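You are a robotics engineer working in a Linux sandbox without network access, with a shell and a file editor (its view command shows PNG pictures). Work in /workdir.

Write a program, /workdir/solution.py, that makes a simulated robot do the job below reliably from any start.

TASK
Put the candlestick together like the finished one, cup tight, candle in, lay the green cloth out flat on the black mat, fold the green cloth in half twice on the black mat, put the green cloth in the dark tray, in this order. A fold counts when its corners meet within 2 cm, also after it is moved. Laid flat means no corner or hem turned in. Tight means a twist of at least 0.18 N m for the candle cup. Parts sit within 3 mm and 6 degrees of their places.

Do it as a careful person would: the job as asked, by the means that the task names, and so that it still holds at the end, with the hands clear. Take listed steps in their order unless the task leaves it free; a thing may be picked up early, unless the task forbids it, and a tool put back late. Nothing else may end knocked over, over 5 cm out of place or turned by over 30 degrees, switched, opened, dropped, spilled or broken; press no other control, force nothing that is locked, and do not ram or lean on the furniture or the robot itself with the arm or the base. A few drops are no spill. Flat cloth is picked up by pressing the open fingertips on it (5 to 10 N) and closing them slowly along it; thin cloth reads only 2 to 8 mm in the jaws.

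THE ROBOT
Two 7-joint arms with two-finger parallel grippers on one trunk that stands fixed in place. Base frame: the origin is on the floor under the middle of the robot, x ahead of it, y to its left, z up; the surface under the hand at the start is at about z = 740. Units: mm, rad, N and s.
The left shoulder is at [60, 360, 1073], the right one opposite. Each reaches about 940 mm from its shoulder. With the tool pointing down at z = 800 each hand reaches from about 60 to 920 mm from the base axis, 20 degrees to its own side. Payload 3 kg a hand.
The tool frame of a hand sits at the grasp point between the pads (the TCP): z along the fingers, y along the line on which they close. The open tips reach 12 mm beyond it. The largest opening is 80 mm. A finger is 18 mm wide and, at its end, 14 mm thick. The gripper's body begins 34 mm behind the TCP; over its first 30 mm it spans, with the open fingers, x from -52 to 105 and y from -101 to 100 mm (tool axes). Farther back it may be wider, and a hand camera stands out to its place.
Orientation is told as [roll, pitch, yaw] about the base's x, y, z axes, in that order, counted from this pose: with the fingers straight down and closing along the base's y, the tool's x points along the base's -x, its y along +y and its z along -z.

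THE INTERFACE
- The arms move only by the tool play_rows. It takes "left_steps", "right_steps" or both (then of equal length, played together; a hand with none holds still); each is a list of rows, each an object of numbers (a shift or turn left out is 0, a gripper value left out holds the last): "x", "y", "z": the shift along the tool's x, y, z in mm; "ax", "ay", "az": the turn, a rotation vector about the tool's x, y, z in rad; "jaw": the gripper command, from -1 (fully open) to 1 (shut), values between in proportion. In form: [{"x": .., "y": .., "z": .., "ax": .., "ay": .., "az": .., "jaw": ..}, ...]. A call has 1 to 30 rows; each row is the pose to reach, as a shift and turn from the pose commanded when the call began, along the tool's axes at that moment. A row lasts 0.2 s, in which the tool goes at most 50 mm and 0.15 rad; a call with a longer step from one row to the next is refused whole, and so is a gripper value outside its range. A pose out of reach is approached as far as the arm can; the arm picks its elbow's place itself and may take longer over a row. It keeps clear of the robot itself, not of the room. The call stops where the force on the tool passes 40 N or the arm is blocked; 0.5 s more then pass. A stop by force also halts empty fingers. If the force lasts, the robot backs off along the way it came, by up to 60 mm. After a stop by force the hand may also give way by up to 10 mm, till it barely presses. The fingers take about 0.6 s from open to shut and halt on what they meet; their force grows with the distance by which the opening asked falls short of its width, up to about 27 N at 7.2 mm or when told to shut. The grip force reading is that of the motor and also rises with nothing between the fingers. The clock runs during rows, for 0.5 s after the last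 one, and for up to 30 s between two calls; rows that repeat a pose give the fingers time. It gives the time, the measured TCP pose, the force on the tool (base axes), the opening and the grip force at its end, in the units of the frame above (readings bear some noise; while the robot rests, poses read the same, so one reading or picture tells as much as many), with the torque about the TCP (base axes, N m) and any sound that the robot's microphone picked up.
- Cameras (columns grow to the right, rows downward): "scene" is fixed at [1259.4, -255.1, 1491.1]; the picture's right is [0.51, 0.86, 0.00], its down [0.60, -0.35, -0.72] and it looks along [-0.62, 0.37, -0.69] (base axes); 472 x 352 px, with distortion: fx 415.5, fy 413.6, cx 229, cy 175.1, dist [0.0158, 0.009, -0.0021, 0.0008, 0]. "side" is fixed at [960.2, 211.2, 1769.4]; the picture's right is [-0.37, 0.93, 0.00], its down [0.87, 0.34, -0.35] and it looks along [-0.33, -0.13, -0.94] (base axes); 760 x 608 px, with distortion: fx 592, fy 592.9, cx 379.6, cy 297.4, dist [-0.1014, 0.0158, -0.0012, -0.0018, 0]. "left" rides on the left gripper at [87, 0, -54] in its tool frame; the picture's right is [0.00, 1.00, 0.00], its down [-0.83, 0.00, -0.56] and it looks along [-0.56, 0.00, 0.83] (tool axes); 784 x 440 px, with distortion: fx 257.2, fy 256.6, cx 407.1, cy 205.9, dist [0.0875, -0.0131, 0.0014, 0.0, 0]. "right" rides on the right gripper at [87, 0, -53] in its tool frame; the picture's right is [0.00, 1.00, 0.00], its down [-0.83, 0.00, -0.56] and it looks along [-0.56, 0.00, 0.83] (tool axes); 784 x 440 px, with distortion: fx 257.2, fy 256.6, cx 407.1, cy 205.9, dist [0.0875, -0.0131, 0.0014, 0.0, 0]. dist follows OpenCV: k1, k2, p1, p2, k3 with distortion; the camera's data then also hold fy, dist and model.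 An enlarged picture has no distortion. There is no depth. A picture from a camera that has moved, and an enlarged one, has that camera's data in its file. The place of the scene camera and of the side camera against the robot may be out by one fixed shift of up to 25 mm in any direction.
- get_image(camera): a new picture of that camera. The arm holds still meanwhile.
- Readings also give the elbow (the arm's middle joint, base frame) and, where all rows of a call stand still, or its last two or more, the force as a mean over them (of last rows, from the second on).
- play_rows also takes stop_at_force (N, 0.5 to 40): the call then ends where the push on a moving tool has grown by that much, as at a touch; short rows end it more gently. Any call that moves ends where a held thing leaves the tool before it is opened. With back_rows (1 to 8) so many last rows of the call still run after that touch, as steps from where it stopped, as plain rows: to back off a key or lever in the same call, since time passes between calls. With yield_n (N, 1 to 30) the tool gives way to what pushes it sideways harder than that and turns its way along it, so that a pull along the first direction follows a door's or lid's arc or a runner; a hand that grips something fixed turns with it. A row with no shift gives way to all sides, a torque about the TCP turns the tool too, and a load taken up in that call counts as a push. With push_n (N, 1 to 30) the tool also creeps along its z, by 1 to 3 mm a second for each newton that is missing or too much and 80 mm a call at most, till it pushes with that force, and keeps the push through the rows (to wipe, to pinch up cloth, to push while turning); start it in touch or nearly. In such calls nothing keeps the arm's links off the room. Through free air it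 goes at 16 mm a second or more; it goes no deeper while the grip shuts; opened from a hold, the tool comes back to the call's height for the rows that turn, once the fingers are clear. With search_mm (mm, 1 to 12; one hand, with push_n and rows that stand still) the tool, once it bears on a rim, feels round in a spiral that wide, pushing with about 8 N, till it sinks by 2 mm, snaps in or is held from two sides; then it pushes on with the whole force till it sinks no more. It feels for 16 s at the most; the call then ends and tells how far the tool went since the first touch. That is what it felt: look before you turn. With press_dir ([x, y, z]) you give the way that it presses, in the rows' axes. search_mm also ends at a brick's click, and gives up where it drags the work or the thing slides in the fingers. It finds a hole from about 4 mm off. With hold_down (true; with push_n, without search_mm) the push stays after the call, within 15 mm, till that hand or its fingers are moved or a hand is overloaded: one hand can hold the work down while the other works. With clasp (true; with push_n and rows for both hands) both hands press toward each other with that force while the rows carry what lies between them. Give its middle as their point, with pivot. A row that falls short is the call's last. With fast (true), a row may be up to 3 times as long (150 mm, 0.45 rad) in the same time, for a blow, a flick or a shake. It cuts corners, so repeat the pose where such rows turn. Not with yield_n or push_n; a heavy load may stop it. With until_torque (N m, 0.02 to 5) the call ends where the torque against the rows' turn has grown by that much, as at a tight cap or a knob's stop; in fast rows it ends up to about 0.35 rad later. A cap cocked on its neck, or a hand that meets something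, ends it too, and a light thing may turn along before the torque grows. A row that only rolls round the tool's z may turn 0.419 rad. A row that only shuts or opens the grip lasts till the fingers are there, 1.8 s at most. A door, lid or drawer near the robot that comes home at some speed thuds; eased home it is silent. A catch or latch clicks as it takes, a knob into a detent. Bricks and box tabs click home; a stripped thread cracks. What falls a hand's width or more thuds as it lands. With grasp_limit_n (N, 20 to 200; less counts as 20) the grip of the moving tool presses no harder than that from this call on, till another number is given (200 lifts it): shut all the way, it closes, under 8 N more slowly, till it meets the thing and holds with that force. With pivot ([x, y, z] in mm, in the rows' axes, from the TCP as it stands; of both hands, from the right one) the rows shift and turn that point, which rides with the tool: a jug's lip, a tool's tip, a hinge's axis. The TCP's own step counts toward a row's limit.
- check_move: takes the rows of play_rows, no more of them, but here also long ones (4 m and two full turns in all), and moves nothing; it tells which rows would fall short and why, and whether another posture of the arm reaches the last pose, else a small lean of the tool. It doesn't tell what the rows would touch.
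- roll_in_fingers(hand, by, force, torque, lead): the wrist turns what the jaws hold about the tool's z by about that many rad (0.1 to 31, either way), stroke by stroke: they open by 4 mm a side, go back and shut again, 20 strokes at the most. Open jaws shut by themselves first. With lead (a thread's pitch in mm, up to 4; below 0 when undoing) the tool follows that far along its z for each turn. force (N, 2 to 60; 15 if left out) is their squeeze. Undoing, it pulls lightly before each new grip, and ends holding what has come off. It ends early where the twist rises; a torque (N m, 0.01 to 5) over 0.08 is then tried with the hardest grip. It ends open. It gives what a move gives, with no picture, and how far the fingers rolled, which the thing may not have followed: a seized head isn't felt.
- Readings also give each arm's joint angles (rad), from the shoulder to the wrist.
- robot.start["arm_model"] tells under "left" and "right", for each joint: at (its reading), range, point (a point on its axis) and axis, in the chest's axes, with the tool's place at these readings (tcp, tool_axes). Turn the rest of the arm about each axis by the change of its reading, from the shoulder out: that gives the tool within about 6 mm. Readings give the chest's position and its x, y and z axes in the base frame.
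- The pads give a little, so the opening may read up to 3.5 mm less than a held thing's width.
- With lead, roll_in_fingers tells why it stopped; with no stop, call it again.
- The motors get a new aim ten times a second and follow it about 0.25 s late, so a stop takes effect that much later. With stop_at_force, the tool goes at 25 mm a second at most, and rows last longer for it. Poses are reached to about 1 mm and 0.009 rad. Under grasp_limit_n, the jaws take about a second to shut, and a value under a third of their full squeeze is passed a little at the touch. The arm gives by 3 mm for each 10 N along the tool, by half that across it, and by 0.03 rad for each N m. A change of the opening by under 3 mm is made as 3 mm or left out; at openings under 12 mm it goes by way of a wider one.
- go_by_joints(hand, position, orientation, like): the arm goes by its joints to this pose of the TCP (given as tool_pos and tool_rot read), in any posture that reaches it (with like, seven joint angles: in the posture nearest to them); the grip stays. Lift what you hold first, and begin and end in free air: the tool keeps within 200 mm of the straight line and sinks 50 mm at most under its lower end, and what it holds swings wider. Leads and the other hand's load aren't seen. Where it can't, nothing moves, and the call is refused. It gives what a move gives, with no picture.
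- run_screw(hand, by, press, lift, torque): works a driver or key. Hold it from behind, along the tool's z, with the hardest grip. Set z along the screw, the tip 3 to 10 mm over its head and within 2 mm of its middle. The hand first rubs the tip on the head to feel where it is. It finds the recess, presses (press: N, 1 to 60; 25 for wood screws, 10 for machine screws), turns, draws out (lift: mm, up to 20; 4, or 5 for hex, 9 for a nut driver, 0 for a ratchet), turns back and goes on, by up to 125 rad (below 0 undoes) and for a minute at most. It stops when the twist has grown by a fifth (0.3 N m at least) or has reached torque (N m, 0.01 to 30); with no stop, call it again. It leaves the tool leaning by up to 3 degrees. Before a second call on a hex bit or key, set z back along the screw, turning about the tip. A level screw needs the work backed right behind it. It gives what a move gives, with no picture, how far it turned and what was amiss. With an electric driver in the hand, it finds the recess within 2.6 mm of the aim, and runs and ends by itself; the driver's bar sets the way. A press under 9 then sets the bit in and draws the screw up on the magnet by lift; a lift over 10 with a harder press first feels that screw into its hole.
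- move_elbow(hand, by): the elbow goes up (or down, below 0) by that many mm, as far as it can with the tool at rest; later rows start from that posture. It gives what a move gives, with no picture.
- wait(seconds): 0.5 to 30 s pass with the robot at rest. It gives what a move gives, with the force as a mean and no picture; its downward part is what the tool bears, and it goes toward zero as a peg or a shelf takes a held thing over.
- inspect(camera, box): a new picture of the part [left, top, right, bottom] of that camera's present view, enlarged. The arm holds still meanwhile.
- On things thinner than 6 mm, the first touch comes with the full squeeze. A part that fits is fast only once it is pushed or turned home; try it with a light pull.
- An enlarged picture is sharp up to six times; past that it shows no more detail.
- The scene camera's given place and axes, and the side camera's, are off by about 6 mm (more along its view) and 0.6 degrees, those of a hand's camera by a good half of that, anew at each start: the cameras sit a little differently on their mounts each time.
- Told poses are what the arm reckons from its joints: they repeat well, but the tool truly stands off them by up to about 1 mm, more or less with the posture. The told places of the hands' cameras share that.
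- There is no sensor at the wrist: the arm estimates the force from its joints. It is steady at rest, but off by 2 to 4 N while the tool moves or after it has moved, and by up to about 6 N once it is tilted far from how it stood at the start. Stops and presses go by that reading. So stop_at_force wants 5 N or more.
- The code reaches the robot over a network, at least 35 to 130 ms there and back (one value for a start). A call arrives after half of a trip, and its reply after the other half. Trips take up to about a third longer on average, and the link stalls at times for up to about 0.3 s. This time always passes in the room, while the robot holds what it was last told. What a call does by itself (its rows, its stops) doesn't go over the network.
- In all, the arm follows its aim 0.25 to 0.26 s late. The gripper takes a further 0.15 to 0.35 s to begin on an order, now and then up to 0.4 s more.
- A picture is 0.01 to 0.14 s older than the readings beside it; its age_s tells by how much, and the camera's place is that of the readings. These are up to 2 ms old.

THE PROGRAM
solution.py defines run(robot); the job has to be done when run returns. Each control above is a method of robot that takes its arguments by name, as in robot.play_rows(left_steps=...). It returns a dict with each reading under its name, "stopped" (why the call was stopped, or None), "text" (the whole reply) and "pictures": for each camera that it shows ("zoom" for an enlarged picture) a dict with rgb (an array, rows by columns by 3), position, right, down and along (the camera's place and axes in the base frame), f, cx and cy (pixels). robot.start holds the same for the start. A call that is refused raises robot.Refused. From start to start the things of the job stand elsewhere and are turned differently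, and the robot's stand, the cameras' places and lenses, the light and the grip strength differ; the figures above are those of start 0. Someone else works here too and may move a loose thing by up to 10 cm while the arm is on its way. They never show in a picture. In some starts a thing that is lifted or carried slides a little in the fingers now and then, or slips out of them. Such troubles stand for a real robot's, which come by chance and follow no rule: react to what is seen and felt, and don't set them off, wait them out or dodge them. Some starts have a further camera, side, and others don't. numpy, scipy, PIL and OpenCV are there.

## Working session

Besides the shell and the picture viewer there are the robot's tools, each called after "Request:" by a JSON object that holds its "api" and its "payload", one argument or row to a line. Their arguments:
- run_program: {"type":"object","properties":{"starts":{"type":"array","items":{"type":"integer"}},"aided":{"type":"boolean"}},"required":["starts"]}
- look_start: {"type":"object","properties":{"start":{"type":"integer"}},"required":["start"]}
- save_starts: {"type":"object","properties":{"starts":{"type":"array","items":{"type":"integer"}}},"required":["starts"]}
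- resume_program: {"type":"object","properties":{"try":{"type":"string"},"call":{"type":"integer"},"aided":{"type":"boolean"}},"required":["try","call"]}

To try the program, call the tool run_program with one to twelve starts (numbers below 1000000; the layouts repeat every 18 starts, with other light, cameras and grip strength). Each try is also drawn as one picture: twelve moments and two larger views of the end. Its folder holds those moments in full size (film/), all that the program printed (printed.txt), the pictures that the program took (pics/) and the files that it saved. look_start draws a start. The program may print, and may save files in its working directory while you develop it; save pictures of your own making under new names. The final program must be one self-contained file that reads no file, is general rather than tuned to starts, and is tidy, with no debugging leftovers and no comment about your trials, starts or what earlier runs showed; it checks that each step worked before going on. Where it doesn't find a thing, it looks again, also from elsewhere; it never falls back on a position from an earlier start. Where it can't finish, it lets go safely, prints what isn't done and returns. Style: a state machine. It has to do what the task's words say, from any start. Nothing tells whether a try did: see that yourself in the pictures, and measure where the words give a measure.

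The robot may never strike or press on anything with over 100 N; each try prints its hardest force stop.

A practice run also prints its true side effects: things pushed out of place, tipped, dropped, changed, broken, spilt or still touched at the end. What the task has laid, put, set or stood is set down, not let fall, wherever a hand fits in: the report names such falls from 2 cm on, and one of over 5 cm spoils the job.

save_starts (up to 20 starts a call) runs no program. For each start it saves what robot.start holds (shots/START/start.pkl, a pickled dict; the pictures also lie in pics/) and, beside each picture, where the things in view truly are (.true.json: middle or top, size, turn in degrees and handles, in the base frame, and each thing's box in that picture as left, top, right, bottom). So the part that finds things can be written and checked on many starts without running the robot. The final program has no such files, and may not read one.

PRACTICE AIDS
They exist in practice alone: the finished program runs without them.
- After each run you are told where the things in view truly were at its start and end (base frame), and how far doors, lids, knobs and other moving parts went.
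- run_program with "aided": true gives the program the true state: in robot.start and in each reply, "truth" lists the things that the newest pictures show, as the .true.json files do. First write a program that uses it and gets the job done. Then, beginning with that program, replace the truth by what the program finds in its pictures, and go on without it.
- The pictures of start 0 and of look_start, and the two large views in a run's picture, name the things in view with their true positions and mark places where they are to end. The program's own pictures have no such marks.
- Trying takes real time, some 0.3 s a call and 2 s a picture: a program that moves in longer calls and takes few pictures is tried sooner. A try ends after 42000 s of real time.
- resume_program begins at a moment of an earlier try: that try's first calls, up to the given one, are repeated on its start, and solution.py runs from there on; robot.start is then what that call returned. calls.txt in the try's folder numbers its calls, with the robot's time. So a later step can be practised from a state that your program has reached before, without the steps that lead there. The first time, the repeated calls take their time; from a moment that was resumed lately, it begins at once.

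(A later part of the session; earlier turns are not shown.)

```bash
cd /workdir; cat src/60_candlestick.py
```

```text
# ---------------------------------------------------------------------------------------------------------------
# The candlestick
# ---------------------------------------------------------------------------------------------------------------

@dataclass
class Grasp:
    pose: Pose
    opening: float
    room: float

    @property
    def upright(self):
        return norm(self.pose.lean) < 1e-6


class CandlestickWork:
    """Stands the foot clear of the mat and builds on it, all with the right hand."""

    SEAT = {BALL: 28.0, STEM: 54.0, COLLAR: 104.0, PAN: 120.0, CUP: 131.0, CANDLE: 146.0}  # over the table
    LOOK = 215.0  # the TCP's height over the table when it locates a part
    PALM = 31.0  # the rod may reach this far into the hand
    SCREW_PUSH = 18.0
    SCREW_TORQUE = 0.3
    SCREW_ROW = 0.3

    def __init__(self, bench):
        self.bench, self.arms = bench, bench.arms
        self.places = {}  # of the foot and the loose parts
        self.stack = []  # what is on the foot
        self.held = None
        self.offset = np.zeros(3)  # of the held part's base, in the tool frame
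        self.width = 0.0

    @property
    def hand(self):
        return self.arms.aim["right"]

    def move(self, *poses, **options):
        if self.arms.move("right", *poses, **options):
            raise Setback("the hand was stopped" if self.held is None or self.holds()
                          else "the " + self.held.name + " slipped out of the fingers")

    def holds(self):
        return abs(self.arms.width("right") - self.width) < 2.5

    # Where the parts are -----------------------------------------------------------------------------------------

    def profile(self, part):
        """The foot's outline takes in the brass that is on it."""
        on_top = [upper for upper in self.stack if part is FOOT and upper.colour is brass]
        steps = list(part.profile)
        for upper in on_top:
            steps += [(self.SEAT[upper] + height, radius) for height, radius in upper.profile
                      if self.SEAT[upper] + height >= steps[-1][0] and (self.SEAT[upper] + height, radius) != steps[-1]]
        return tuple(steps)

    def note(self, part, place):
        self.places[part] = np.array(place[:2])
        rises = list(zip(self.profile(part), self.profile(part)[1:]))
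        cylinders = [(max(low[1], high[1]), high[0]) for low, high in rises]
        if part is FOOT:
            cylinders.append((CANDLE.radius, self.SEAT[CANDLE] + WICK_TOP) if CANDLE in self.stack else (ROD_RADIUS, ROD_TOP))
        if part is CANDLE:
            cylinders.append((2.0, WICK_TOP))
        outer = [(radius, top) for radius, top in cylinders
                 if not any(wider >= radius and taller > top for wider, taller in cylinders)]
        self.bench.standing[part.name] = [(self.places[part], radius, top) for radius, top in outer]

    def forget(self, part):
        self.places.pop(part, None)
        self.bench.standing.pop(part.name, None)

    def find(self):
        """Look for the foot and the loose parts, also from other places if need be."""
        wanted = {dataclasses.replace(part, profile=self.profile(part)): part for part in PARTS if part not in self.stack}
        for shift in ((0.0, 0.0), (0.0, 130.0)):
            found = find_parts(self.bench.look_beside_mat(shift), list(wanted), self.bench.table_z)
            for shape, place in found.items():
                self.note(wanted[shape], place)
            if len(found) == len(wanted):
                return
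        raise Setback("not seen standing: " + ", ".join(shape.name for shape in wanted if shape not in found))

    def sight(self, part, reach):
        """Locate a part in an enlarged picture from where the hand is.  Tells how far off it was."""
        base = at(self.places[part], self.bench.table_z)
        profile = self.profile(part)
        frame = [(height, radius + reach + 5.0) for height, radius in profile]
        view = self.arms.zoom("right", base + rings(frame, 12))
        found, fit = locate([view], profile, part.colour, base, reach)
        if fit < 0.45:
            raise Setback("the " + part.name + " is not where it was")
        self.note(part, found)
        return norm(found - base)

    def sight_from_above(self, part, pose):
        for _ in range(3):
            shift = at(self.places[part], 0.0)
            self.travel(pose)
            if self.sight(part, 14.0) < 5.0:
                return
            pose = pose.moved(at(self.places[part], 0.0) - shift)
        raise Setback("the " + part.name + " does not stay in its place")

    def true_up_camera(self):
        """Seen from opposite sides the foot must be in one place: that tells the camera's error at this range."""
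        views = []
        here = Pose(at(self.places[FOOT], self.bench.table_z + self.LOOK), self.hand.yaw)
        for pose in (here, max((here.turned(turn) for turn in (-math.pi, math.pi, -2.5, 2.5)),
                               key=lambda pose: yaw_allowed("right", pose))):
            self.sight_from_above(FOOT, pose)
            views.append((self.places[FOOT], self.arms.pose("right").axes))
        (first, first_axes), (second, second_axes) = views
        error = np.linalg.solve((first_axes - second_axes)[:2, :2], first - second)
        if norm(error) < 3.0:
            shift = at(second_axes[:2, :2] @ error, 0.0)
            self.arms.camera_error["right"][:3] -= self.arms.lens("right").told_axes.T @ shift
            self.note(FOOT, second - shift[:2])

    # Moving the parts --------------------------------------------------------------------------------------------

    def travel(self, goal, opening=None):
        """Up, across and down to a pose, no higher than is needed to keep the hand and its load clear of things."""
        bench, start = self.bench, self.hand
        width = max(self.arms.width("right"), opening or 0.0)
        load = np.zeros((0, 3)) if self.held is None else rings(self.held.profile, 12).reshape(-1, 3) * [1, -1, -1] + self.offset
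        count = math.ceil(max(norm((goal.point - start.point)[:2]) / 25.0, start.angle_to(goal) / 0.25)) + 1
        level = max(start.point[2], goal.point[2])
        for z in [*np.arange(level, bench.table_z + bench.CRUISE, 25.0), max(level, bench.table_z + bench.CRUISE)]:
            across = [start.blend(goal, share).at_height(z) for share in np.linspace(0.0, 1.0, count + 1)]
            if all(bench.room(np.r_[hand_points(pose, width), forearm_points("right", pose), pose.place(load)]) >= 12.0
                   for pose in across):
                break
        first, last = start.at_height(z), goal.at_height(z)
        turn = last.yaw - first.yaw
        path = [first, last, goal]
        if abs(turn) > 0.6 and norm(last.point - first.point) < 8.0:
            path.insert(1, first.turned(turn))
        moves = [pose for before, pose in zip([start] + path, path) if norm(pose.point - before.point) + pose.angle_to(before) > 1e-3]
        if moves:
            self.move(*moves, step=40.0 if self.held is None else 32.0, width=opening)

    def leaning_poses(self, point):
        """For a far part: poses that lean outward as little as may be, with the jaws still closing level."""
        bench, out = self.bench, heading("right", point)
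        for turn, flip in itertools.product((0.0, -0.2, 0.2, -0.45, 0.45), (math.pi, 0.0)):
            ahead = way(out + turn)
            poses = [Pose(point - at(4.0 * tilt * ahead, 0.0), out + turn + flip, tilt * ahead)
                     for tilt in np.arange(0.1, 0.82, 0.05)]
            poses = [pose.at_height(max(point[2], bench.resting(pose, 40.0, bench.table_z, 2.0).point[2]))
                     for pose in poses]
            poses = [pose for pose in poses if pose.point[2] < point[2] + 5.0 and yaw_allowed("right", pose)]
            best = max(poses, key=lambda pose: min(reach_left("right", pose), 10.0) - norm(pose.lean), default=None)
            if best and reach_left("right", best) >= 0.0:
                yield best

    def grasp_at(self, part, place, ignore=()):
        """The best grasp of a part standing at a place: upright if the arm reaches that far, with room all round."""
        point = at(place, self.bench.table_z + part.grip)
        poses = [Pose(point, heading("right", place) + turn) for turn in np.arange(*YAW_RANGE["right"], 0.17)]
        if reach_left("right", poses[0]) < 6.0:
            poses = list(self.leaning_poses(point))
        options = [Grasp(pose, opening, self.bench.room_for("right", pose, opening, (part.name, *ignore)))
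                   for pose in poses for opening in (part.width + 20.0, part.width + 12.0)]
        if not options:
            raise Setback("the " + part.name + " is out of reach")
        return max(options, key=lambda grasp: min(grasp.room, 14.0) + 0.2 * grasp.opening + 6.0 * min(grasp.pose.axes[2, 0], 0.0)
                   - 0.8 * grasp.upright * abs(grasp.pose.yaw - self.hand.yaw) + 0.3 * min(reach_left("right", grasp.pose), 10.0))

    def pick(self, part):
        """Look at the part from above and once more from close by, then take it."""
        arms, bench = self.arms, self.bench
        grasp = self.grasp_at(part, self.places[part])
        before = self.places[part]
        arms.jaws(grasp.opening, "right")
        look = grasp.pose.at_height(bench.table_z + (self.LOOK if grasp.upright else bench.CRUISE))
        self.sight_from_above(part, look.moved(at(-250.0 * look.lean * (look.axes[2, 0] < 0), 0.0)))
        place = self.places[part]
        grasp = (self.grasp_at(part, place) if norm(place - before) > 3.0
                 else dataclasses.replace(grasp, pose=grasp.pose.moved(at(place - before, 0.0))))
        if grasp.room < 2.0:
            raise Setback("there is no room to grasp the " + part.name)
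        top = {FOOT: ROD_TOP, CANDLE: WICK_TOP}.get(part, part.height)
        self.travel(grasp.pose.at_height(self.hand.point[2]), grasp.opening)
        self.move(grasp.pose.at_height(bench.table_z + top + TIP + 12.0))
        if self.sight(part, 8.0) > 4.5:
            raise Setback("the " + part.name + " was moved")
        self.move(grasp.pose, step=5.0, stop_at_force=9.0)
        base = at(place, bench.table_z)
        if grasp.upright:
            arms.centre("right", np.zeros(3), place)
        arms.jaws(0.0, "right", grasp_limit_n=200.0)
        self.width = arms.width("right")
        if abs(self.width - part.width) > 3.5:
            self.let_go(grasp.opening)
            raise Setback("the fingers missed the " + part.name)
        pose = arms.pose("right")
        base -= pose.axes[:, 1] * (pose.axes[:, 1] @ (at(base, pose.point[2]) - pose.point))
        self.held, self.offset = part, pose.axes.T @ (base - pose.point)
        self.forget(part)
        self.move(self.hand.moved(UP * 12.0), step=12.0)
        return grasp

    def over(self, place, height):
        """The pose, turned as the hand is now if the wrist allows, that has the held part's base at a place and height."""
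        low, high = heading("right", place) + np.array(YAW_RANGE["right"])
        pose = self.hand.swung(np.clip(self.hand.yaw, low - 0.05, high + 0.05) - self.hand.yaw)
        return pose.to(at(place, self.bench.table_z + height) - pose.axes @ self.offset)

    def let_go(self, opening):
        self.arms.jaws(opening, "right")
        self.held = None
        self.arms.move("right", self.hand.moved(UP * 30.0), step=15.0)
        self.move(self.hand.at_height(max(self.hand.point[2] + 20.0, self.bench.table_z + self.LOOK)))

    def set_down(self, suits=lambda place: True, wish=None, enough=45.0):
        """Stand the held part on the table where it can be grasped from straight above."""
        part, bench = self.held, self.bench
        shoulder = SHOULDER["right"][:2]
        wish = shoulder + 700.0 * unit(self.hand.point[:2] - shoulder) if wish is None else wish
        opening = part.width + 16.0
        places = [place for place in bench.free_places(part.radius, wish, enough)
                  if 480.0 < norm(place - shoulder) < 775.0 and suits(place)]
        for place in places[:600:6]:
            if bench.room_for("right", self.over(place, 0.0), opening) >= 10.0 and self.grasp_at(part, place).room >= 10.0:
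                break
        else:
            raise Setback("there is no free place for the " + part.name)
        self.travel(self.over(place, 12.0))
        self.arms.move("right", self.over(place, 3.0), step=5.0, stop_at_force=9.0)
        self.arms.move("right", self.over(place, -1.5), step=1.5, stop_at_force=6.0)
        place = self.arms.pose("right").place(self.offset)
        self.note(part, place)
        self.let_go(opening)

    def take(self, part):
        """Get a part into the upright hand; far parts are fetched nearer first, and what is in the way is moved."""
        if self.grasp_at(part, self.places[part]).room < 4.0:
            others = [other for other in self.places if other not in (part, FOOT)]
            other = max(others, key=lambda other: self.grasp_at(part, self.places[part], (other.name,)).room, default=None)
            if other:
                self.pick(other)
                self.set_down(lambda place: norm(place - self.places[part]) > 130.0)
        if not self.pick(part).upright:
            self.set_down()
            self.pick(part)

    def put_back(self):
        """After a setback: what the hand still holds is stood on the table."""
        if self.held and self.holds():
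            self.move(self.hand.at_height(self.bench.table_z + self.bench.CRUISE), step=20.0)
            self.set_down()
        self.held = None
        self.bench.rise("right")

    # Building ----------------------------------------------------------------------------------------------------

    def stand_foot(self):
        """Carry the foot to where the finished candlestick is not in the way of the work on the mat."""
        bench = self.bench

        def suits(place):
            return (bench.mat.outside(place) > 230.0 and place[1] < bench.mat.centre[1]
                    and all(bench.room_for("right", Pose(at(place, bench.table_z + 140.0), yaw), 50.0, (FOOT.name,)) >= 15.0
                            for yaw in np.arange(0.0, 6.2, 0.7)))

        self.take(FOOT)
        self.set_down(suits, bench.mat.centre + [-150.0, -480.0], 20.0)
        self.true_up_camera()

    def bottom(self):
        """How high the held part's base is over the table."""
        return self.arms.pose("right").place(self.offset)[2] - self.bench.table_z

    def lower(self, entry, end):
        """Lower the held part onto the rod or into the cup, feeling for the way in where it meets the rim."""
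        arms, bench = self.arms, self.bench
        height = max(self.LOOK - self.offset[2], entry + 20.0)
        self.sight_from_above(FOOT, self.over(self.places[FOOT], height))
        place = self.places[FOOT]
        self.move(self.over(place, entry + 10.0), step=30.0)
        arms.centre("right", self.offset, place)
        if self.sight(FOOT, 6.0) > 3.5:
            raise Setback("the foot was moved")
        self.note(FOOT, place)
        for _ in range(3):
            arms.move("right", self.hand.moved(UP * (end - self.bottom())), step=4.0, stop_at_force=7.0)
            if not self.holds():
                raise Setback("the " + self.held.name + " slipped out of the fingers")
            if self.bottom() < max(end + 2.0, entry - 11.0) or self.held is CUP and self.bottom() < entry - 3.5:
                return
            arms.play({"right": [self.hand] * 2}, push_n=8.0, search_mm=5.0)
        raise Setback("the " + self.held.name + " did not go in")

    def finish(self, part):
        self.stack.append(part)
        self.note(FOOT, self.places[FOOT])
        self.let_go(min(part.width + 18.0, 80.0))

    def thread(self, part):
        """Slide a part down the rod as far as the hand can follow it."""
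        self.take(part)
        self.lower(ROD_TOP, max(self.SEAT[part] - 2.0, ROD_TOP - self.PALM - self.offset[2]))
        self.finish(part)

    def screw_on_cup(self):
        """Turn the cup on in strokes, pressing so that the foot cannot turn along, till it is tight."""
        arms = self.arms
        self.take(CUP)
        low, high = heading("right", self.places[FOOT]) + np.array(YAW_RANGE["right"])
        self.travel(Pose(at(self.places[FOOT], self.bench.table_z + self.LOOK), high))
        self.lower(ROD_TOP, self.SEAT[CUP] - 2.0)
        self.stack.append(CUP)
        self.held = None
        for _ in range(9):
            arms.play({"right": [self.hand] * 4}, push_n=self.SCREW_PUSH)
            count = min(30, math.ceil((self.hand.yaw - low) / self.SCREW_ROW))
            rows = [self.hand.turned((low - self.hand.yaw) * (k + 1) / count) for k in range(count)]
            stopped = arms.play({"right": rows}, push_n=self.SCREW_PUSH, until_torque=self.SCREW_TORQUE)
            arms.wait(0.5)
            twist = arms.twist("right")
            arms.jaws(CUP.width + 12.0, "right")
            arms.wait(0.5)
            twist -= arms.twist("right")
            if stopped and abs(twist) > 0.22:
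                break
            grip = Pose(at(self.places[FOOT], self.bench.table_z + self.SEAT[CUP] + 1.5 + CUP.grip), high)
            self.move(self.hand.turned(high - self.hand.yaw), grip)
            arms.jaws(0.0, "right")
        self.note(FOOT, self.places[FOOT])
        self.let_go(CUP.width + 18.0)

    def put_in_candle(self):
        self.take(CANDLE)
        self.lower(self.SEAT[CUP] + CUP.height, self.SEAT[CANDLE] - 2.0)
        self.arms.play({"right": [self.hand] * 6}, push_n=15.0)
        self.finish(CANDLE)
```

```bash
cd /workdir; cat src/00_head.py src/10_geometry.py src/20_arms.py
```

```text
"""Put a candlestick together, then spread, fold and put away a cloth.

Lengths are in mm, angles in rad, all in the robot's base frame.  The file holds, in this order: poses and
cameras, the arms, seeing the table, keeping clear of things, the candlestick, the cloth, and the state machine.
"""
import dataclasses
import functools
import itertools
import math
from dataclasses import dataclass

import cv2
import numpy as np
from scipy import ndimage
from scipy.optimize import least_squares, linear_sum_assignment
from scipy.spatial import ConvexHull, KDTree
from scipy.spatial.transform import Rotation
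from scipy.stats import siegelslopes

HANDS = ("left", "right")
SHOULDER = {"left": np.array([60.0, 360.0, 1073.0]), "right": np.array([60.0, -360.0, 1073.0])}
YAW_RANGE = {"left": (-3.35, 1.80), "right": (-1.80, 3.35)}  # about the way from the shoulder to the hand
ARM_SPAN = 719.0  # shoulder to wrist, stretched out
UPPER_ARM, FOREARM = 327.0, 393.0
WRIST_BACK, WRIST_ASIDE = 207.0, 88.0  # the wrist joint, from the TCP
TIP = 12.0  # the fingertips reach this far beyond the TCP
TABLE_GUESS = 740.0
MAT_THICKNESS = 2.0
TRAY_RIM, TRAY_FLOOR = 25.0, 5.0
CLOTH_SIDE, STRIPE_PITCH, STRIPE_WIDTH = 292.0, 48.7, 9.5
UP = np.array([0.0, 0.0, 1.0])
FINGERS_DOWN = np.diag([-1.0, 1.0, -1.0])


class Setback(Exception):
    """A step did not work; the state machine looks again and tries anew."""


# ---------------------------------------------------------------------------------------------------------------
# Poses and cameras
# ---------------------------------------------------------------------------------------------------------------

def norm(v):
    return float(np.linalg.norm(v))


def unit(v):
    return np.asarray(v, float) / max(norm(v), 1e-9)


def way(angle):
    return np.array([math.cos(angle), math.sin(angle)])


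def angle_of(v):
    return math.atan2(v[1], v[0])


def wrap(angle, period=2 * math.pi):
    return (angle + period / 2) % period - period / 2


def left_of(v):
    return np.array([-v[1], v[0]])


def at(xy, z):
    """Points of the plane, put at a height."""
    xy = np.asarray(xy, float)[..., :2]
    return np.concatenate([xy, np.broadcast_to(np.asarray(z, float)[..., None], xy.shape[:-1] + (1,))], -1)


def lean_turn(lean):
    return Rotation.from_rotvec([lean[1], -lean[0], 0.0]).as_matrix()


class Pose:
    """A tool pose: the TCP, the yaw (not wrapped) and the lean, a level vector toward which the fingers point."""

    def __init__(self, point, yaw=0.0, lean=(0.0, 0.0)):
        self.point = np.array(point, float)
        self.yaw = float(yaw)
        self.lean = np.array(lean, float)
        self.axes = lean_turn(self.lean) @ Rotation.from_euler("z", self.yaw).as_matrix() @ FINGERS_DOWN

    @classmethod
    def from_axes(cls, point, axes, yaw_near):
        lean = unit(axes[:2, 2]) * math.atan2(norm(axes[:2, 2]), -axes[2, 2])
        upright = lean_turn(lean).T @ axes @ FINGERS_DOWN
        return cls(point, yaw_near + wrap(angle_of(upright[:2, 0]) - yaw_near), lean)

    def to(self, point):
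        return Pose(point, self.yaw, self.lean)

    def moved(self, shift):
        return self.to(self.point + shift)

    def at_height(self, z):
        return self.to(at(self.point, z))

    def turned(self, angle):
        return Pose(self.point, self.yaw + angle, self.lean)

    def swung(self, angle):
        """Turned about the vertical, lean and all."""
        return Pose(self.point, self.yaw + angle, norm(self.lean) * way(angle_of(self.lean) + angle))

    def blend(self, other, share):
        pairs = ((self.point, other.point), (self.yaw, other.yaw), (self.lean, other.lean))
        return Pose(*(a + share * (b - a) for a, b in pairs))

    def angle_to(self, other):
        return abs(other.yaw - self.yaw) + norm(other.lean - self.lean)

    def place(self, points):
        """Tool coordinates to base coordinates."""
        return self.point + np.asarray(points) @ self.axes.T


def heading(hand, point):
    return angle_of(np.asarray(point)[:2] - SHOULDER[hand][:2])


def wrist_of(hand, pose):
    along = pose.axes[:, 2]
    back = pose.point - WRIST_BACK * along
    home = SHOULDER[hand] - back
    return back + WRIST_ASIDE * unit(home - (home @ along) * along)


def reach_left(hand, pose):
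    """How much farther the arm could stretch in this pose."""
    return ARM_SPAN - norm(wrist_of(hand, pose) - SHOULDER[hand])


def yaw_allowed(hand, pose):
    low, high = YAW_RANGE[hand]
    return low <= pose.yaw - heading(hand, pose.point) <= high


def within_reach(hand, point, yaw, spare=8.0, most=0.7):
    """The pose at this point that leans outward no more than the reach demands, or None."""
    for tilt in np.arange(0.0, most + 1e-6, 0.025):
        pose = Pose(point, yaw, tilt * way(heading(hand, point)))
        if reach_left(hand, pose) >= spare:
            return pose
    return None


class View:
    """A picture with the camera that took it."""

    def __init__(self, picture, camera):
        self.camera = camera
        self.rgb = np.ascontiguousarray(picture["rgb"], np.uint8)
        self.told_position = np.array(picture["position"], float)
        told = np.array([picture["right"], picture["down"], picture["along"]], float).T
        self.told_axes = Rotation.from_matrix(told).as_matrix()
        self.focal = np.array([picture["f"], picture.get("fy", picture["f"])], float)
        self.middle = np.array([picture["cx"], picture["cy"]], float)
        self.dist = np.array(picture.get("dist", np.zeros(5)), float)
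        self.size = np.array(self.rgb.shape[1::-1])
        self.hidden = np.zeros(self.rgb.shape[:2], np.uint8)
        self.correct(np.zeros(6))

    def hsv(self):
        """Hue (degrees, red in the middle of -60 to 300), saturation and value of each pixel."""
        smooth = cv2.GaussianBlur(self.rgb.astype(np.float32) / 255, (0, 0), 0.8)
        hue, saturation, value = cv2.split(cv2.cvtColor(smooth, cv2.COLOR_RGB2HSV))
        return (hue + 60) % 360 - 60, saturation, value

    def tint(self):
        """Green over red, blue over green and the green itself, each as a share of the table top's."""
        red, green, blue = cv2.split(cv2.GaussianBlur(self.rgb.astype(np.float32), (0, 0), 0.7) + 2.0)
        maps = green / red, blue / green, green
        wood = (np.abs(maps[0] - 0.86) < 0.1) & (np.abs(maps[1] - 0.76) < 0.14) & (red > 60)
        usual = [np.median(values[wood]) for values in maps] if wood.mean() > 0.05 else (0.86, 0.76, 120.0)
        return tuple(values / level for values, level in zip(maps, usual))

    def paint(self, mask, points, value=1):
        """Draw a convex solid into a mask of this picture."""
        pixels = self.project(points)
        pixels = pixels[pixels[:, 0] > -1e4]
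        if len(pixels) > 2:
            cv2.fillConvexPoly(mask, cv2.convexHull(np.round(pixels * 16).astype(np.int32)), value, shift=4)
        return mask

    def correct(self, error):
        """Allow for the camera's seat on its mount: a shift and a turn, in the camera's axes."""
        self.position = self.told_position + self.told_axes @ error[:3]
        self.axes = self.told_axes @ Rotation.from_rotvec(error[3:]).as_matrix()
        return self

    def project(self, points):
        """Pixels of points; those behind or far beside the camera land outside the picture."""
        local = (np.asarray(points, float) - self.position) @ self.axes
        depth = np.maximum(local[..., 2], 1e-3)
        x, y = local[..., 0] / depth, local[..., 1] / depth
        r2 = x * x + y * y
        k1, k2, p1, p2, k3 = self.dist
        gain = 1 + r2 * (k1 + r2 * (k2 + r2 * k3))
        bent = np.stack([x * gain + 2 * p1 * x * y + p2 * (r2 + 2 * x * x),
                         y * gain + p1 * (r2 + 2 * y * y) + 2 * p2 * x * y], -1)
        return np.where((r2 < 4.0)[..., None], bent * self.focal + self.middle, -1e4)

    def sees(self, points, border=2.0):
        """Which points lie in the picture and not behind a hand."""
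        pixels = self.project(points)
        inside = np.all((pixels >= border) & (pixels <= self.size - 1 - border), -1)
        index = np.clip(pixels, 0, self.size - 1).astype(int)
        return inside & (self.hidden[index[..., 1], index[..., 0]] == 0)

    def on_plane(self, pixels, z):
        """Where the rays through these pixels meet the level plane at z."""
        flat = (np.asarray(pixels, float).reshape(-1, 1, 2) - self.middle) / self.focal
        flat = cv2.undistortPoints(flat, np.eye(3), self.dist).reshape(-1, 2)
        rays = at(flat, 1.0) @ self.axes.T
        return self.position + rays * ((z - self.position[2]) / np.minimum(rays[:, 2], -1e-3))[:, None]

    def sample(self, points, image=None):
        """The picture's values (or those of a map made from it) at a 2-D array of points."""
        pixels = self.project(points).astype(np.float32)
        image = self.rgb if image is None else np.asarray(image, np.float32)
        return cv2.remap(image, pixels[..., 0], pixels[..., 1], cv2.INTER_LINEAR)


class Grid:
    """A patch of the table as an array: rows along x, columns along y."""

    def __init__(self, low, high, cell):
        self.low, self.cell = np.array(low, float), cell
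        steps = [np.arange(a, b, cell) for a, b in zip(low, high)]
        self.xy = np.stack(np.meshgrid(*steps, indexing="ij"), -1)
        self.shape = self.xy.shape[:2]

    def lookup(self, array, points, outside=0):
        index = np.round((np.asarray(points)[..., :2] - self.low) / self.cell).astype(int)
        inside = np.all((index >= 0) & (index < self.shape), -1)
        index = np.clip(index, 0, np.array(self.shape) - 1)
        return np.where(inside, array[index[..., 0], index[..., 1]], outside)

    def outline(self, mask):
        """The points round the largest patch of a mask, anticlockwise from above."""
        contours, _ = cv2.findContours(mask.astype(np.uint8), cv2.RETR_EXTERNAL, cv2.CHAIN_APPROX_NONE)
        contour = max(contours, key=cv2.contourArea)[:, 0, ::-1].astype(np.float32)
        turning = 1 if cv2.contourArea(contour, oriented=True) > 0 else -1
        return self.low + contour[::turning].astype(float) * self.cell


@dataclass
class Rectangle:
    """A level rectangle whose first axis is the one nearest to the base's x."""
    centre: np.ndarray
    size: np.ndarray
    yaw: float

    @classmethod
    def around(cls, points):
        centre, size, degrees = cv2.minAreaRect(np.asarray(points, np.float32))
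        yaw = wrap(math.radians(degrees), math.pi / 2)
        swapped = abs(wrap(math.radians(degrees) - yaw, math.pi)) > 1.0
        return cls(np.array(centre), np.array(size[::-1] if swapped else size), yaw)

    @property
    def axes(self):
        return np.array([way(self.yaw), left_of(way(self.yaw))])

    def place(self, local):
        return self.centre + np.asarray(local, float) @ self.axes

    def local(self, points):
        return (np.asarray(points, float)[..., :2] - self.centre) @ self.axes.T

    def corners(self):
        """Near right, far right, far left, near left."""
        return self.place(np.array([[-1, -1], [1, -1], [1, 1], [-1, 1]]) * self.size / 2)

    def outside(self, points):
        """How far points lie outside (below 0: inside)."""
        return np.max(np.abs(self.local(points)) - self.size / 2, -1)


def box_corners(x, y, z):
    return np.array(list(itertools.product(x, y, z)), float)


def hand_solids(opening):
    """A hand as convex solids, each given by its corners in the tool frame; the fingers come first."""
    half = opening / 2
    finger = np.r_[box_corners((-10, 10), (half, half + 14), (-8, TIP)),
                   box_corners((-11, 11), (half + 4, half + 29), (-34, -24))]
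    ring = np.array([way(angle) for angle in np.linspace(0, 2 * math.pi, 10, endpoint=False)])
    return [finger, finger * [1, -1, 1],
            box_corners((-22, 22), (-101, 101), (-100, -34)),
            box_corners((-52, -22), (-16, 16), (-78, -43)),
            box_corners((72, 105), (-15, 15), (-78, -44)),
            box_corners((22, 80), (-8, 8), (-100, -72)),
            box_corners((-25, 25), (0, 92), (-145, -110)),
            np.r_[at(46 * ring, -100), at(55 * ring, -210)]]


@functools.cache
def hand_skin(opening):
    """Points all over each solid of a hand."""
    return [filled(corners, 9.0) for corners in hand_solids(opening)]


def filled(corners, spacing):
    """Points all over a convex solid."""
    hull = ConvexHull(corners)
    points = [corners]
    for a, b, c in corners[hull.simplices]:
        count = math.ceil(max(norm(b - a), norm(c - a), norm(c - b)) / spacing)
        shares = np.array([(i, j) for i in range(count + 1) for j in range(count + 1 - i)]) / count
        points.append(a + shares @ np.array([b - a, c - a]))
    points = np.concatenate(points)
    return points[np.unique(np.round(points / (0.7 * spacing)), axis=0, return_index=True)[1]]


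# ---------------------------------------------------------------------------------------------------------------
# The arms
# ---------------------------------------------------------------------------------------------------------------

class Arms:
    """Moves the hands through poses given in the base frame, and takes pictures."""

    ROWS_PER_CALL = 30
    TURN_PER_ROW = 0.135
    ROLL_PER_ROW = 0.38

    def __init__(self, robot):
        self.robot = robot
        self.reading = robot.start
        self.fell_short = False
        self.camera_error = {hand: np.zeros(6) for hand in HANDS}
        self.aim = {hand: self.pose(hand) for hand in HANDS}

    def pose(self, hand):
        """The measured pose; the last joint tells how far the wrist is wound up."""
        point = self.reading[hand + "_tool_pos"]
        axes = Rotation.from_euler("xyz", self.reading[hand + "_tool_rot"]).as_matrix() @ FINGERS_DOWN
        wound = self.reading[hand + "_joint angles"][6]
        return Pose.from_axes(point, axes, heading(hand, point) + (wound if hand == "left" else -wound))

    def width(self, hand):
        return self.reading[hand + "_width"]

    def force(self, hand):
        return np.array(self.reading[hand + "_ft_force"], float)

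    def twist(self, hand):
        return self.reading[hand + "_torque"][2]

    def row(self, hand, pose, width):
        start = self.aim[hand]
        shift = start.axes.T @ (pose.point - start.point)
        turn = Rotation.from_matrix(start.axes.T @ pose.axes).as_rotvec()
        if norm(pose.lean - start.lean) < 1e-9:
            turn = np.array([0.0, 0.0, start.yaw - pose.yaw])
        elif abs(pose.yaw - start.yaw) > math.pi:
            turn *= 1 - 2 * math.pi / norm(turn)
        row = dict(zip(("x", "y", "z", "ax", "ay", "az"), map(float, np.r_[shift, turn])))
        if width is not None:
            row["jaw"] = float(np.clip(1 - width / 40, -1, 1))
        return row

    def play(self, poses, widths=None, **options):
        """One call: for each hand a list of poses, one to a row, and maybe one of openings.  Tells why it stopped."""
        steps = {hand + "_steps": [self.row(hand, pose, widths[hand][i] if widths else None)
                                   for i, pose in enumerate(rows)] for hand, rows in poses.items()}
        before = dict(self.aim)
        self.reading = self.robot.play_rows(**steps, **options)
        stopped = self.reading["stopped"]
        self.fell_short = "out of reach" in self.reading["text"]
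        for hand, rows in poses.items():
            self.track_aim(hand, [before[hand]] + rows, stopped, "push_n" in options)
        return stopped

    def track_aim(self, hand, rows, stopped, pushed):
        """Rows count from the commanded pose, which is not told: follow it from the rows and the readings."""
        if stopped:
            self.aim[hand] = self.pose(hand)
            return
        self.aim[hand] = rows[-1]
        measured = self.pose(hand)
        astray = norm(measured.point - rows[-1].point) > 4.0 or rows[-1].angle_to(measured) > 0.05
        if pushed or self.fell_short:
            self.aim[hand] = measured
        elif norm(self.force(hand)) < 7.0:
            self.aim[hand] = rows[-1].blend(measured, 0.6 if astray else 0.25)

    def follow(self, paths, step=40.0, width=None, rest=0, **options):
        """Go through waypoints, both hands in step.  Tells why it stopped, or None."""
        rows = {hand: [] for hand in paths}
        here = {hand: self.aim[hand] for hand in paths}
        for leg in zip(*paths.values()):
            goals = dict(zip(paths, leg))
            count = max(self.rows_needed(here[hand], goals[hand], step) for hand in paths)
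            for hand in paths:
                rows[hand] += [here[hand].blend(goals[hand], (i + 1) / count) for i in range(count)]
            here = goals
        rows = {hand: poses + poses[-1:] * rest for hand, poses in rows.items()}
        total = len(next(iter(rows.values())))
        first = 0
        while first < total:
            last = self.end_of_call(rows, first, total)
            part = {hand: poses[first:last] for hand, poses in rows.items()}
            widths = None if width is None else {hand: [width] * (last - first) for hand in paths}
            if any(self.rows_needed(self.aim[hand], part[hand][0], 46.0, 0.148) > 1 for hand in paths):
                stopped = self.follow({hand: part[hand][:1] for hand in paths}, min(step, 30.0), width, **options)
                last = first + 1
            else:
                stopped = self.play(part, widths, **options)
            if stopped:
                return stopped
            first = last
        return None

    def rows_needed(self, start, goal, step, turn=TURN_PER_ROW):
        only_rolls = norm(goal.point - start.point) < 1e-6 and norm(goal.lean - start.lean) < 1e-9
        turns = start.angle_to(goal) / (self.ROLL_PER_ROW + 1e-6 if only_rolls else turn)
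        return max(1, math.ceil(max(norm(goal.point - start.point) / step, turns) - 1e-6))

    def end_of_call(self, rows, first, total):
        """A call takes 30 rows and well under half a turn."""
        last = first + 1
        while last < min(total, first + self.ROWS_PER_CALL) and all(
                self.aim[hand].angle_to(poses[last]) < 2.9 for hand, poses in rows.items()):
            last += 1
        return last

    def can_follow(self, paths):
        """Whether the robot reckons that it can go through these waypoints."""
        rows = {hand: [] for hand in paths}
        here = {hand: self.aim[hand] for hand in paths}
        for leg in zip(*paths.values()):
            goals = dict(zip(paths, leg))
            count = max(self.rows_needed(here[hand], goals[hand], 600.0, 1.2) for hand in paths)
            for hand in paths:
                rows[hand] += [self.row(hand, here[hand].blend(goals[hand], (i + 1) / count), None)
                               for i in range(count)]
            here = goals
        try:
            reply = self.robot.check_move(**{hand + "_steps": steps for hand, steps in rows.items()})
        except self.robot.Refused:
            return False
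        return "would fall short" not in reply["text"]

    def move(self, hand, *poses, **options):
        return self.follow({hand: poses}, **options)

    def centre(self, hand, offset, xy):
        """Bring a point that rides with the tool over a place, going by the readings."""
        for _ in range(3):
            miss = xy - self.pose(hand).place(offset)[:2]
            if norm(miss) > 0.45:
                self.move(hand, self.aim[hand].moved(at(0.85 * miss, 0.0)))

    def jaws(self, width, *hands, **options):
        """Open or shut the jaws; a call that ends early, as when soft things give, is repeated."""
        for _ in range(4):
            if not self.play({hand: [self.aim[hand]] for hand in hands}, {hand: [width] for hand in hands}, **options):
                return

    def wait(self, seconds):
        self.reading = self.robot.wait(seconds=seconds)

    def view(self, picture, camera):
        view = View(picture, camera).correct(self.camera_error[camera])
        for hand in HANDS:
            solids = hand_skin(4 * round(self.width(hand) / 4))
            for points in solids[:3] if hand == camera else solids:
                view.paint(view.hidden, self.pose(hand).place(points))
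        margin = 2 * int(view.focal[0] / 60) + 1
        view.hidden = cv2.dilate(view.hidden, np.ones((margin, margin), np.uint8))
        return view

    def look(self, camera):
        return self.view(self.robot.get_image(camera=camera)["pictures"][camera], camera)

    def lens(self, hand):
        """The hand's camera as it stands now, without a new picture."""
        start = self.robot.start
        view = View(start["pictures"][hand], hand)
        axes = Rotation.from_euler("xyz", start[hand + "_tool_rot"]).as_matrix() @ FINGERS_DOWN
        pose = self.pose(hand)
        view.told_position = pose.place(axes.T @ (view.told_position - start[hand + "_tool_pos"]))
        view.told_axes = pose.axes @ axes.T @ view.told_axes
        return view.correct(self.camera_error[hand])

    def zoom(self, hand, points):
        """An enlarged picture from the hand's camera that takes in these points."""
        lens = self.lens(hand)
        pixels = np.clip(lens.project(points).reshape(-1, 2), 0, lens.size)
        low, high = pixels.min(0), pixels.max(0)
        size = lens.size * np.clip(np.max((high - low) / lens.size), 1 / 6, 0.95)
        corner = np.clip((low + high - size) / 2, 0, lens.size - size)
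        box = [int(v) for v in np.r_[corner, corner + size]]
        return self.view(self.robot.inspect(camera=hand, box=box)["pictures"]["zoom"], hand)
```

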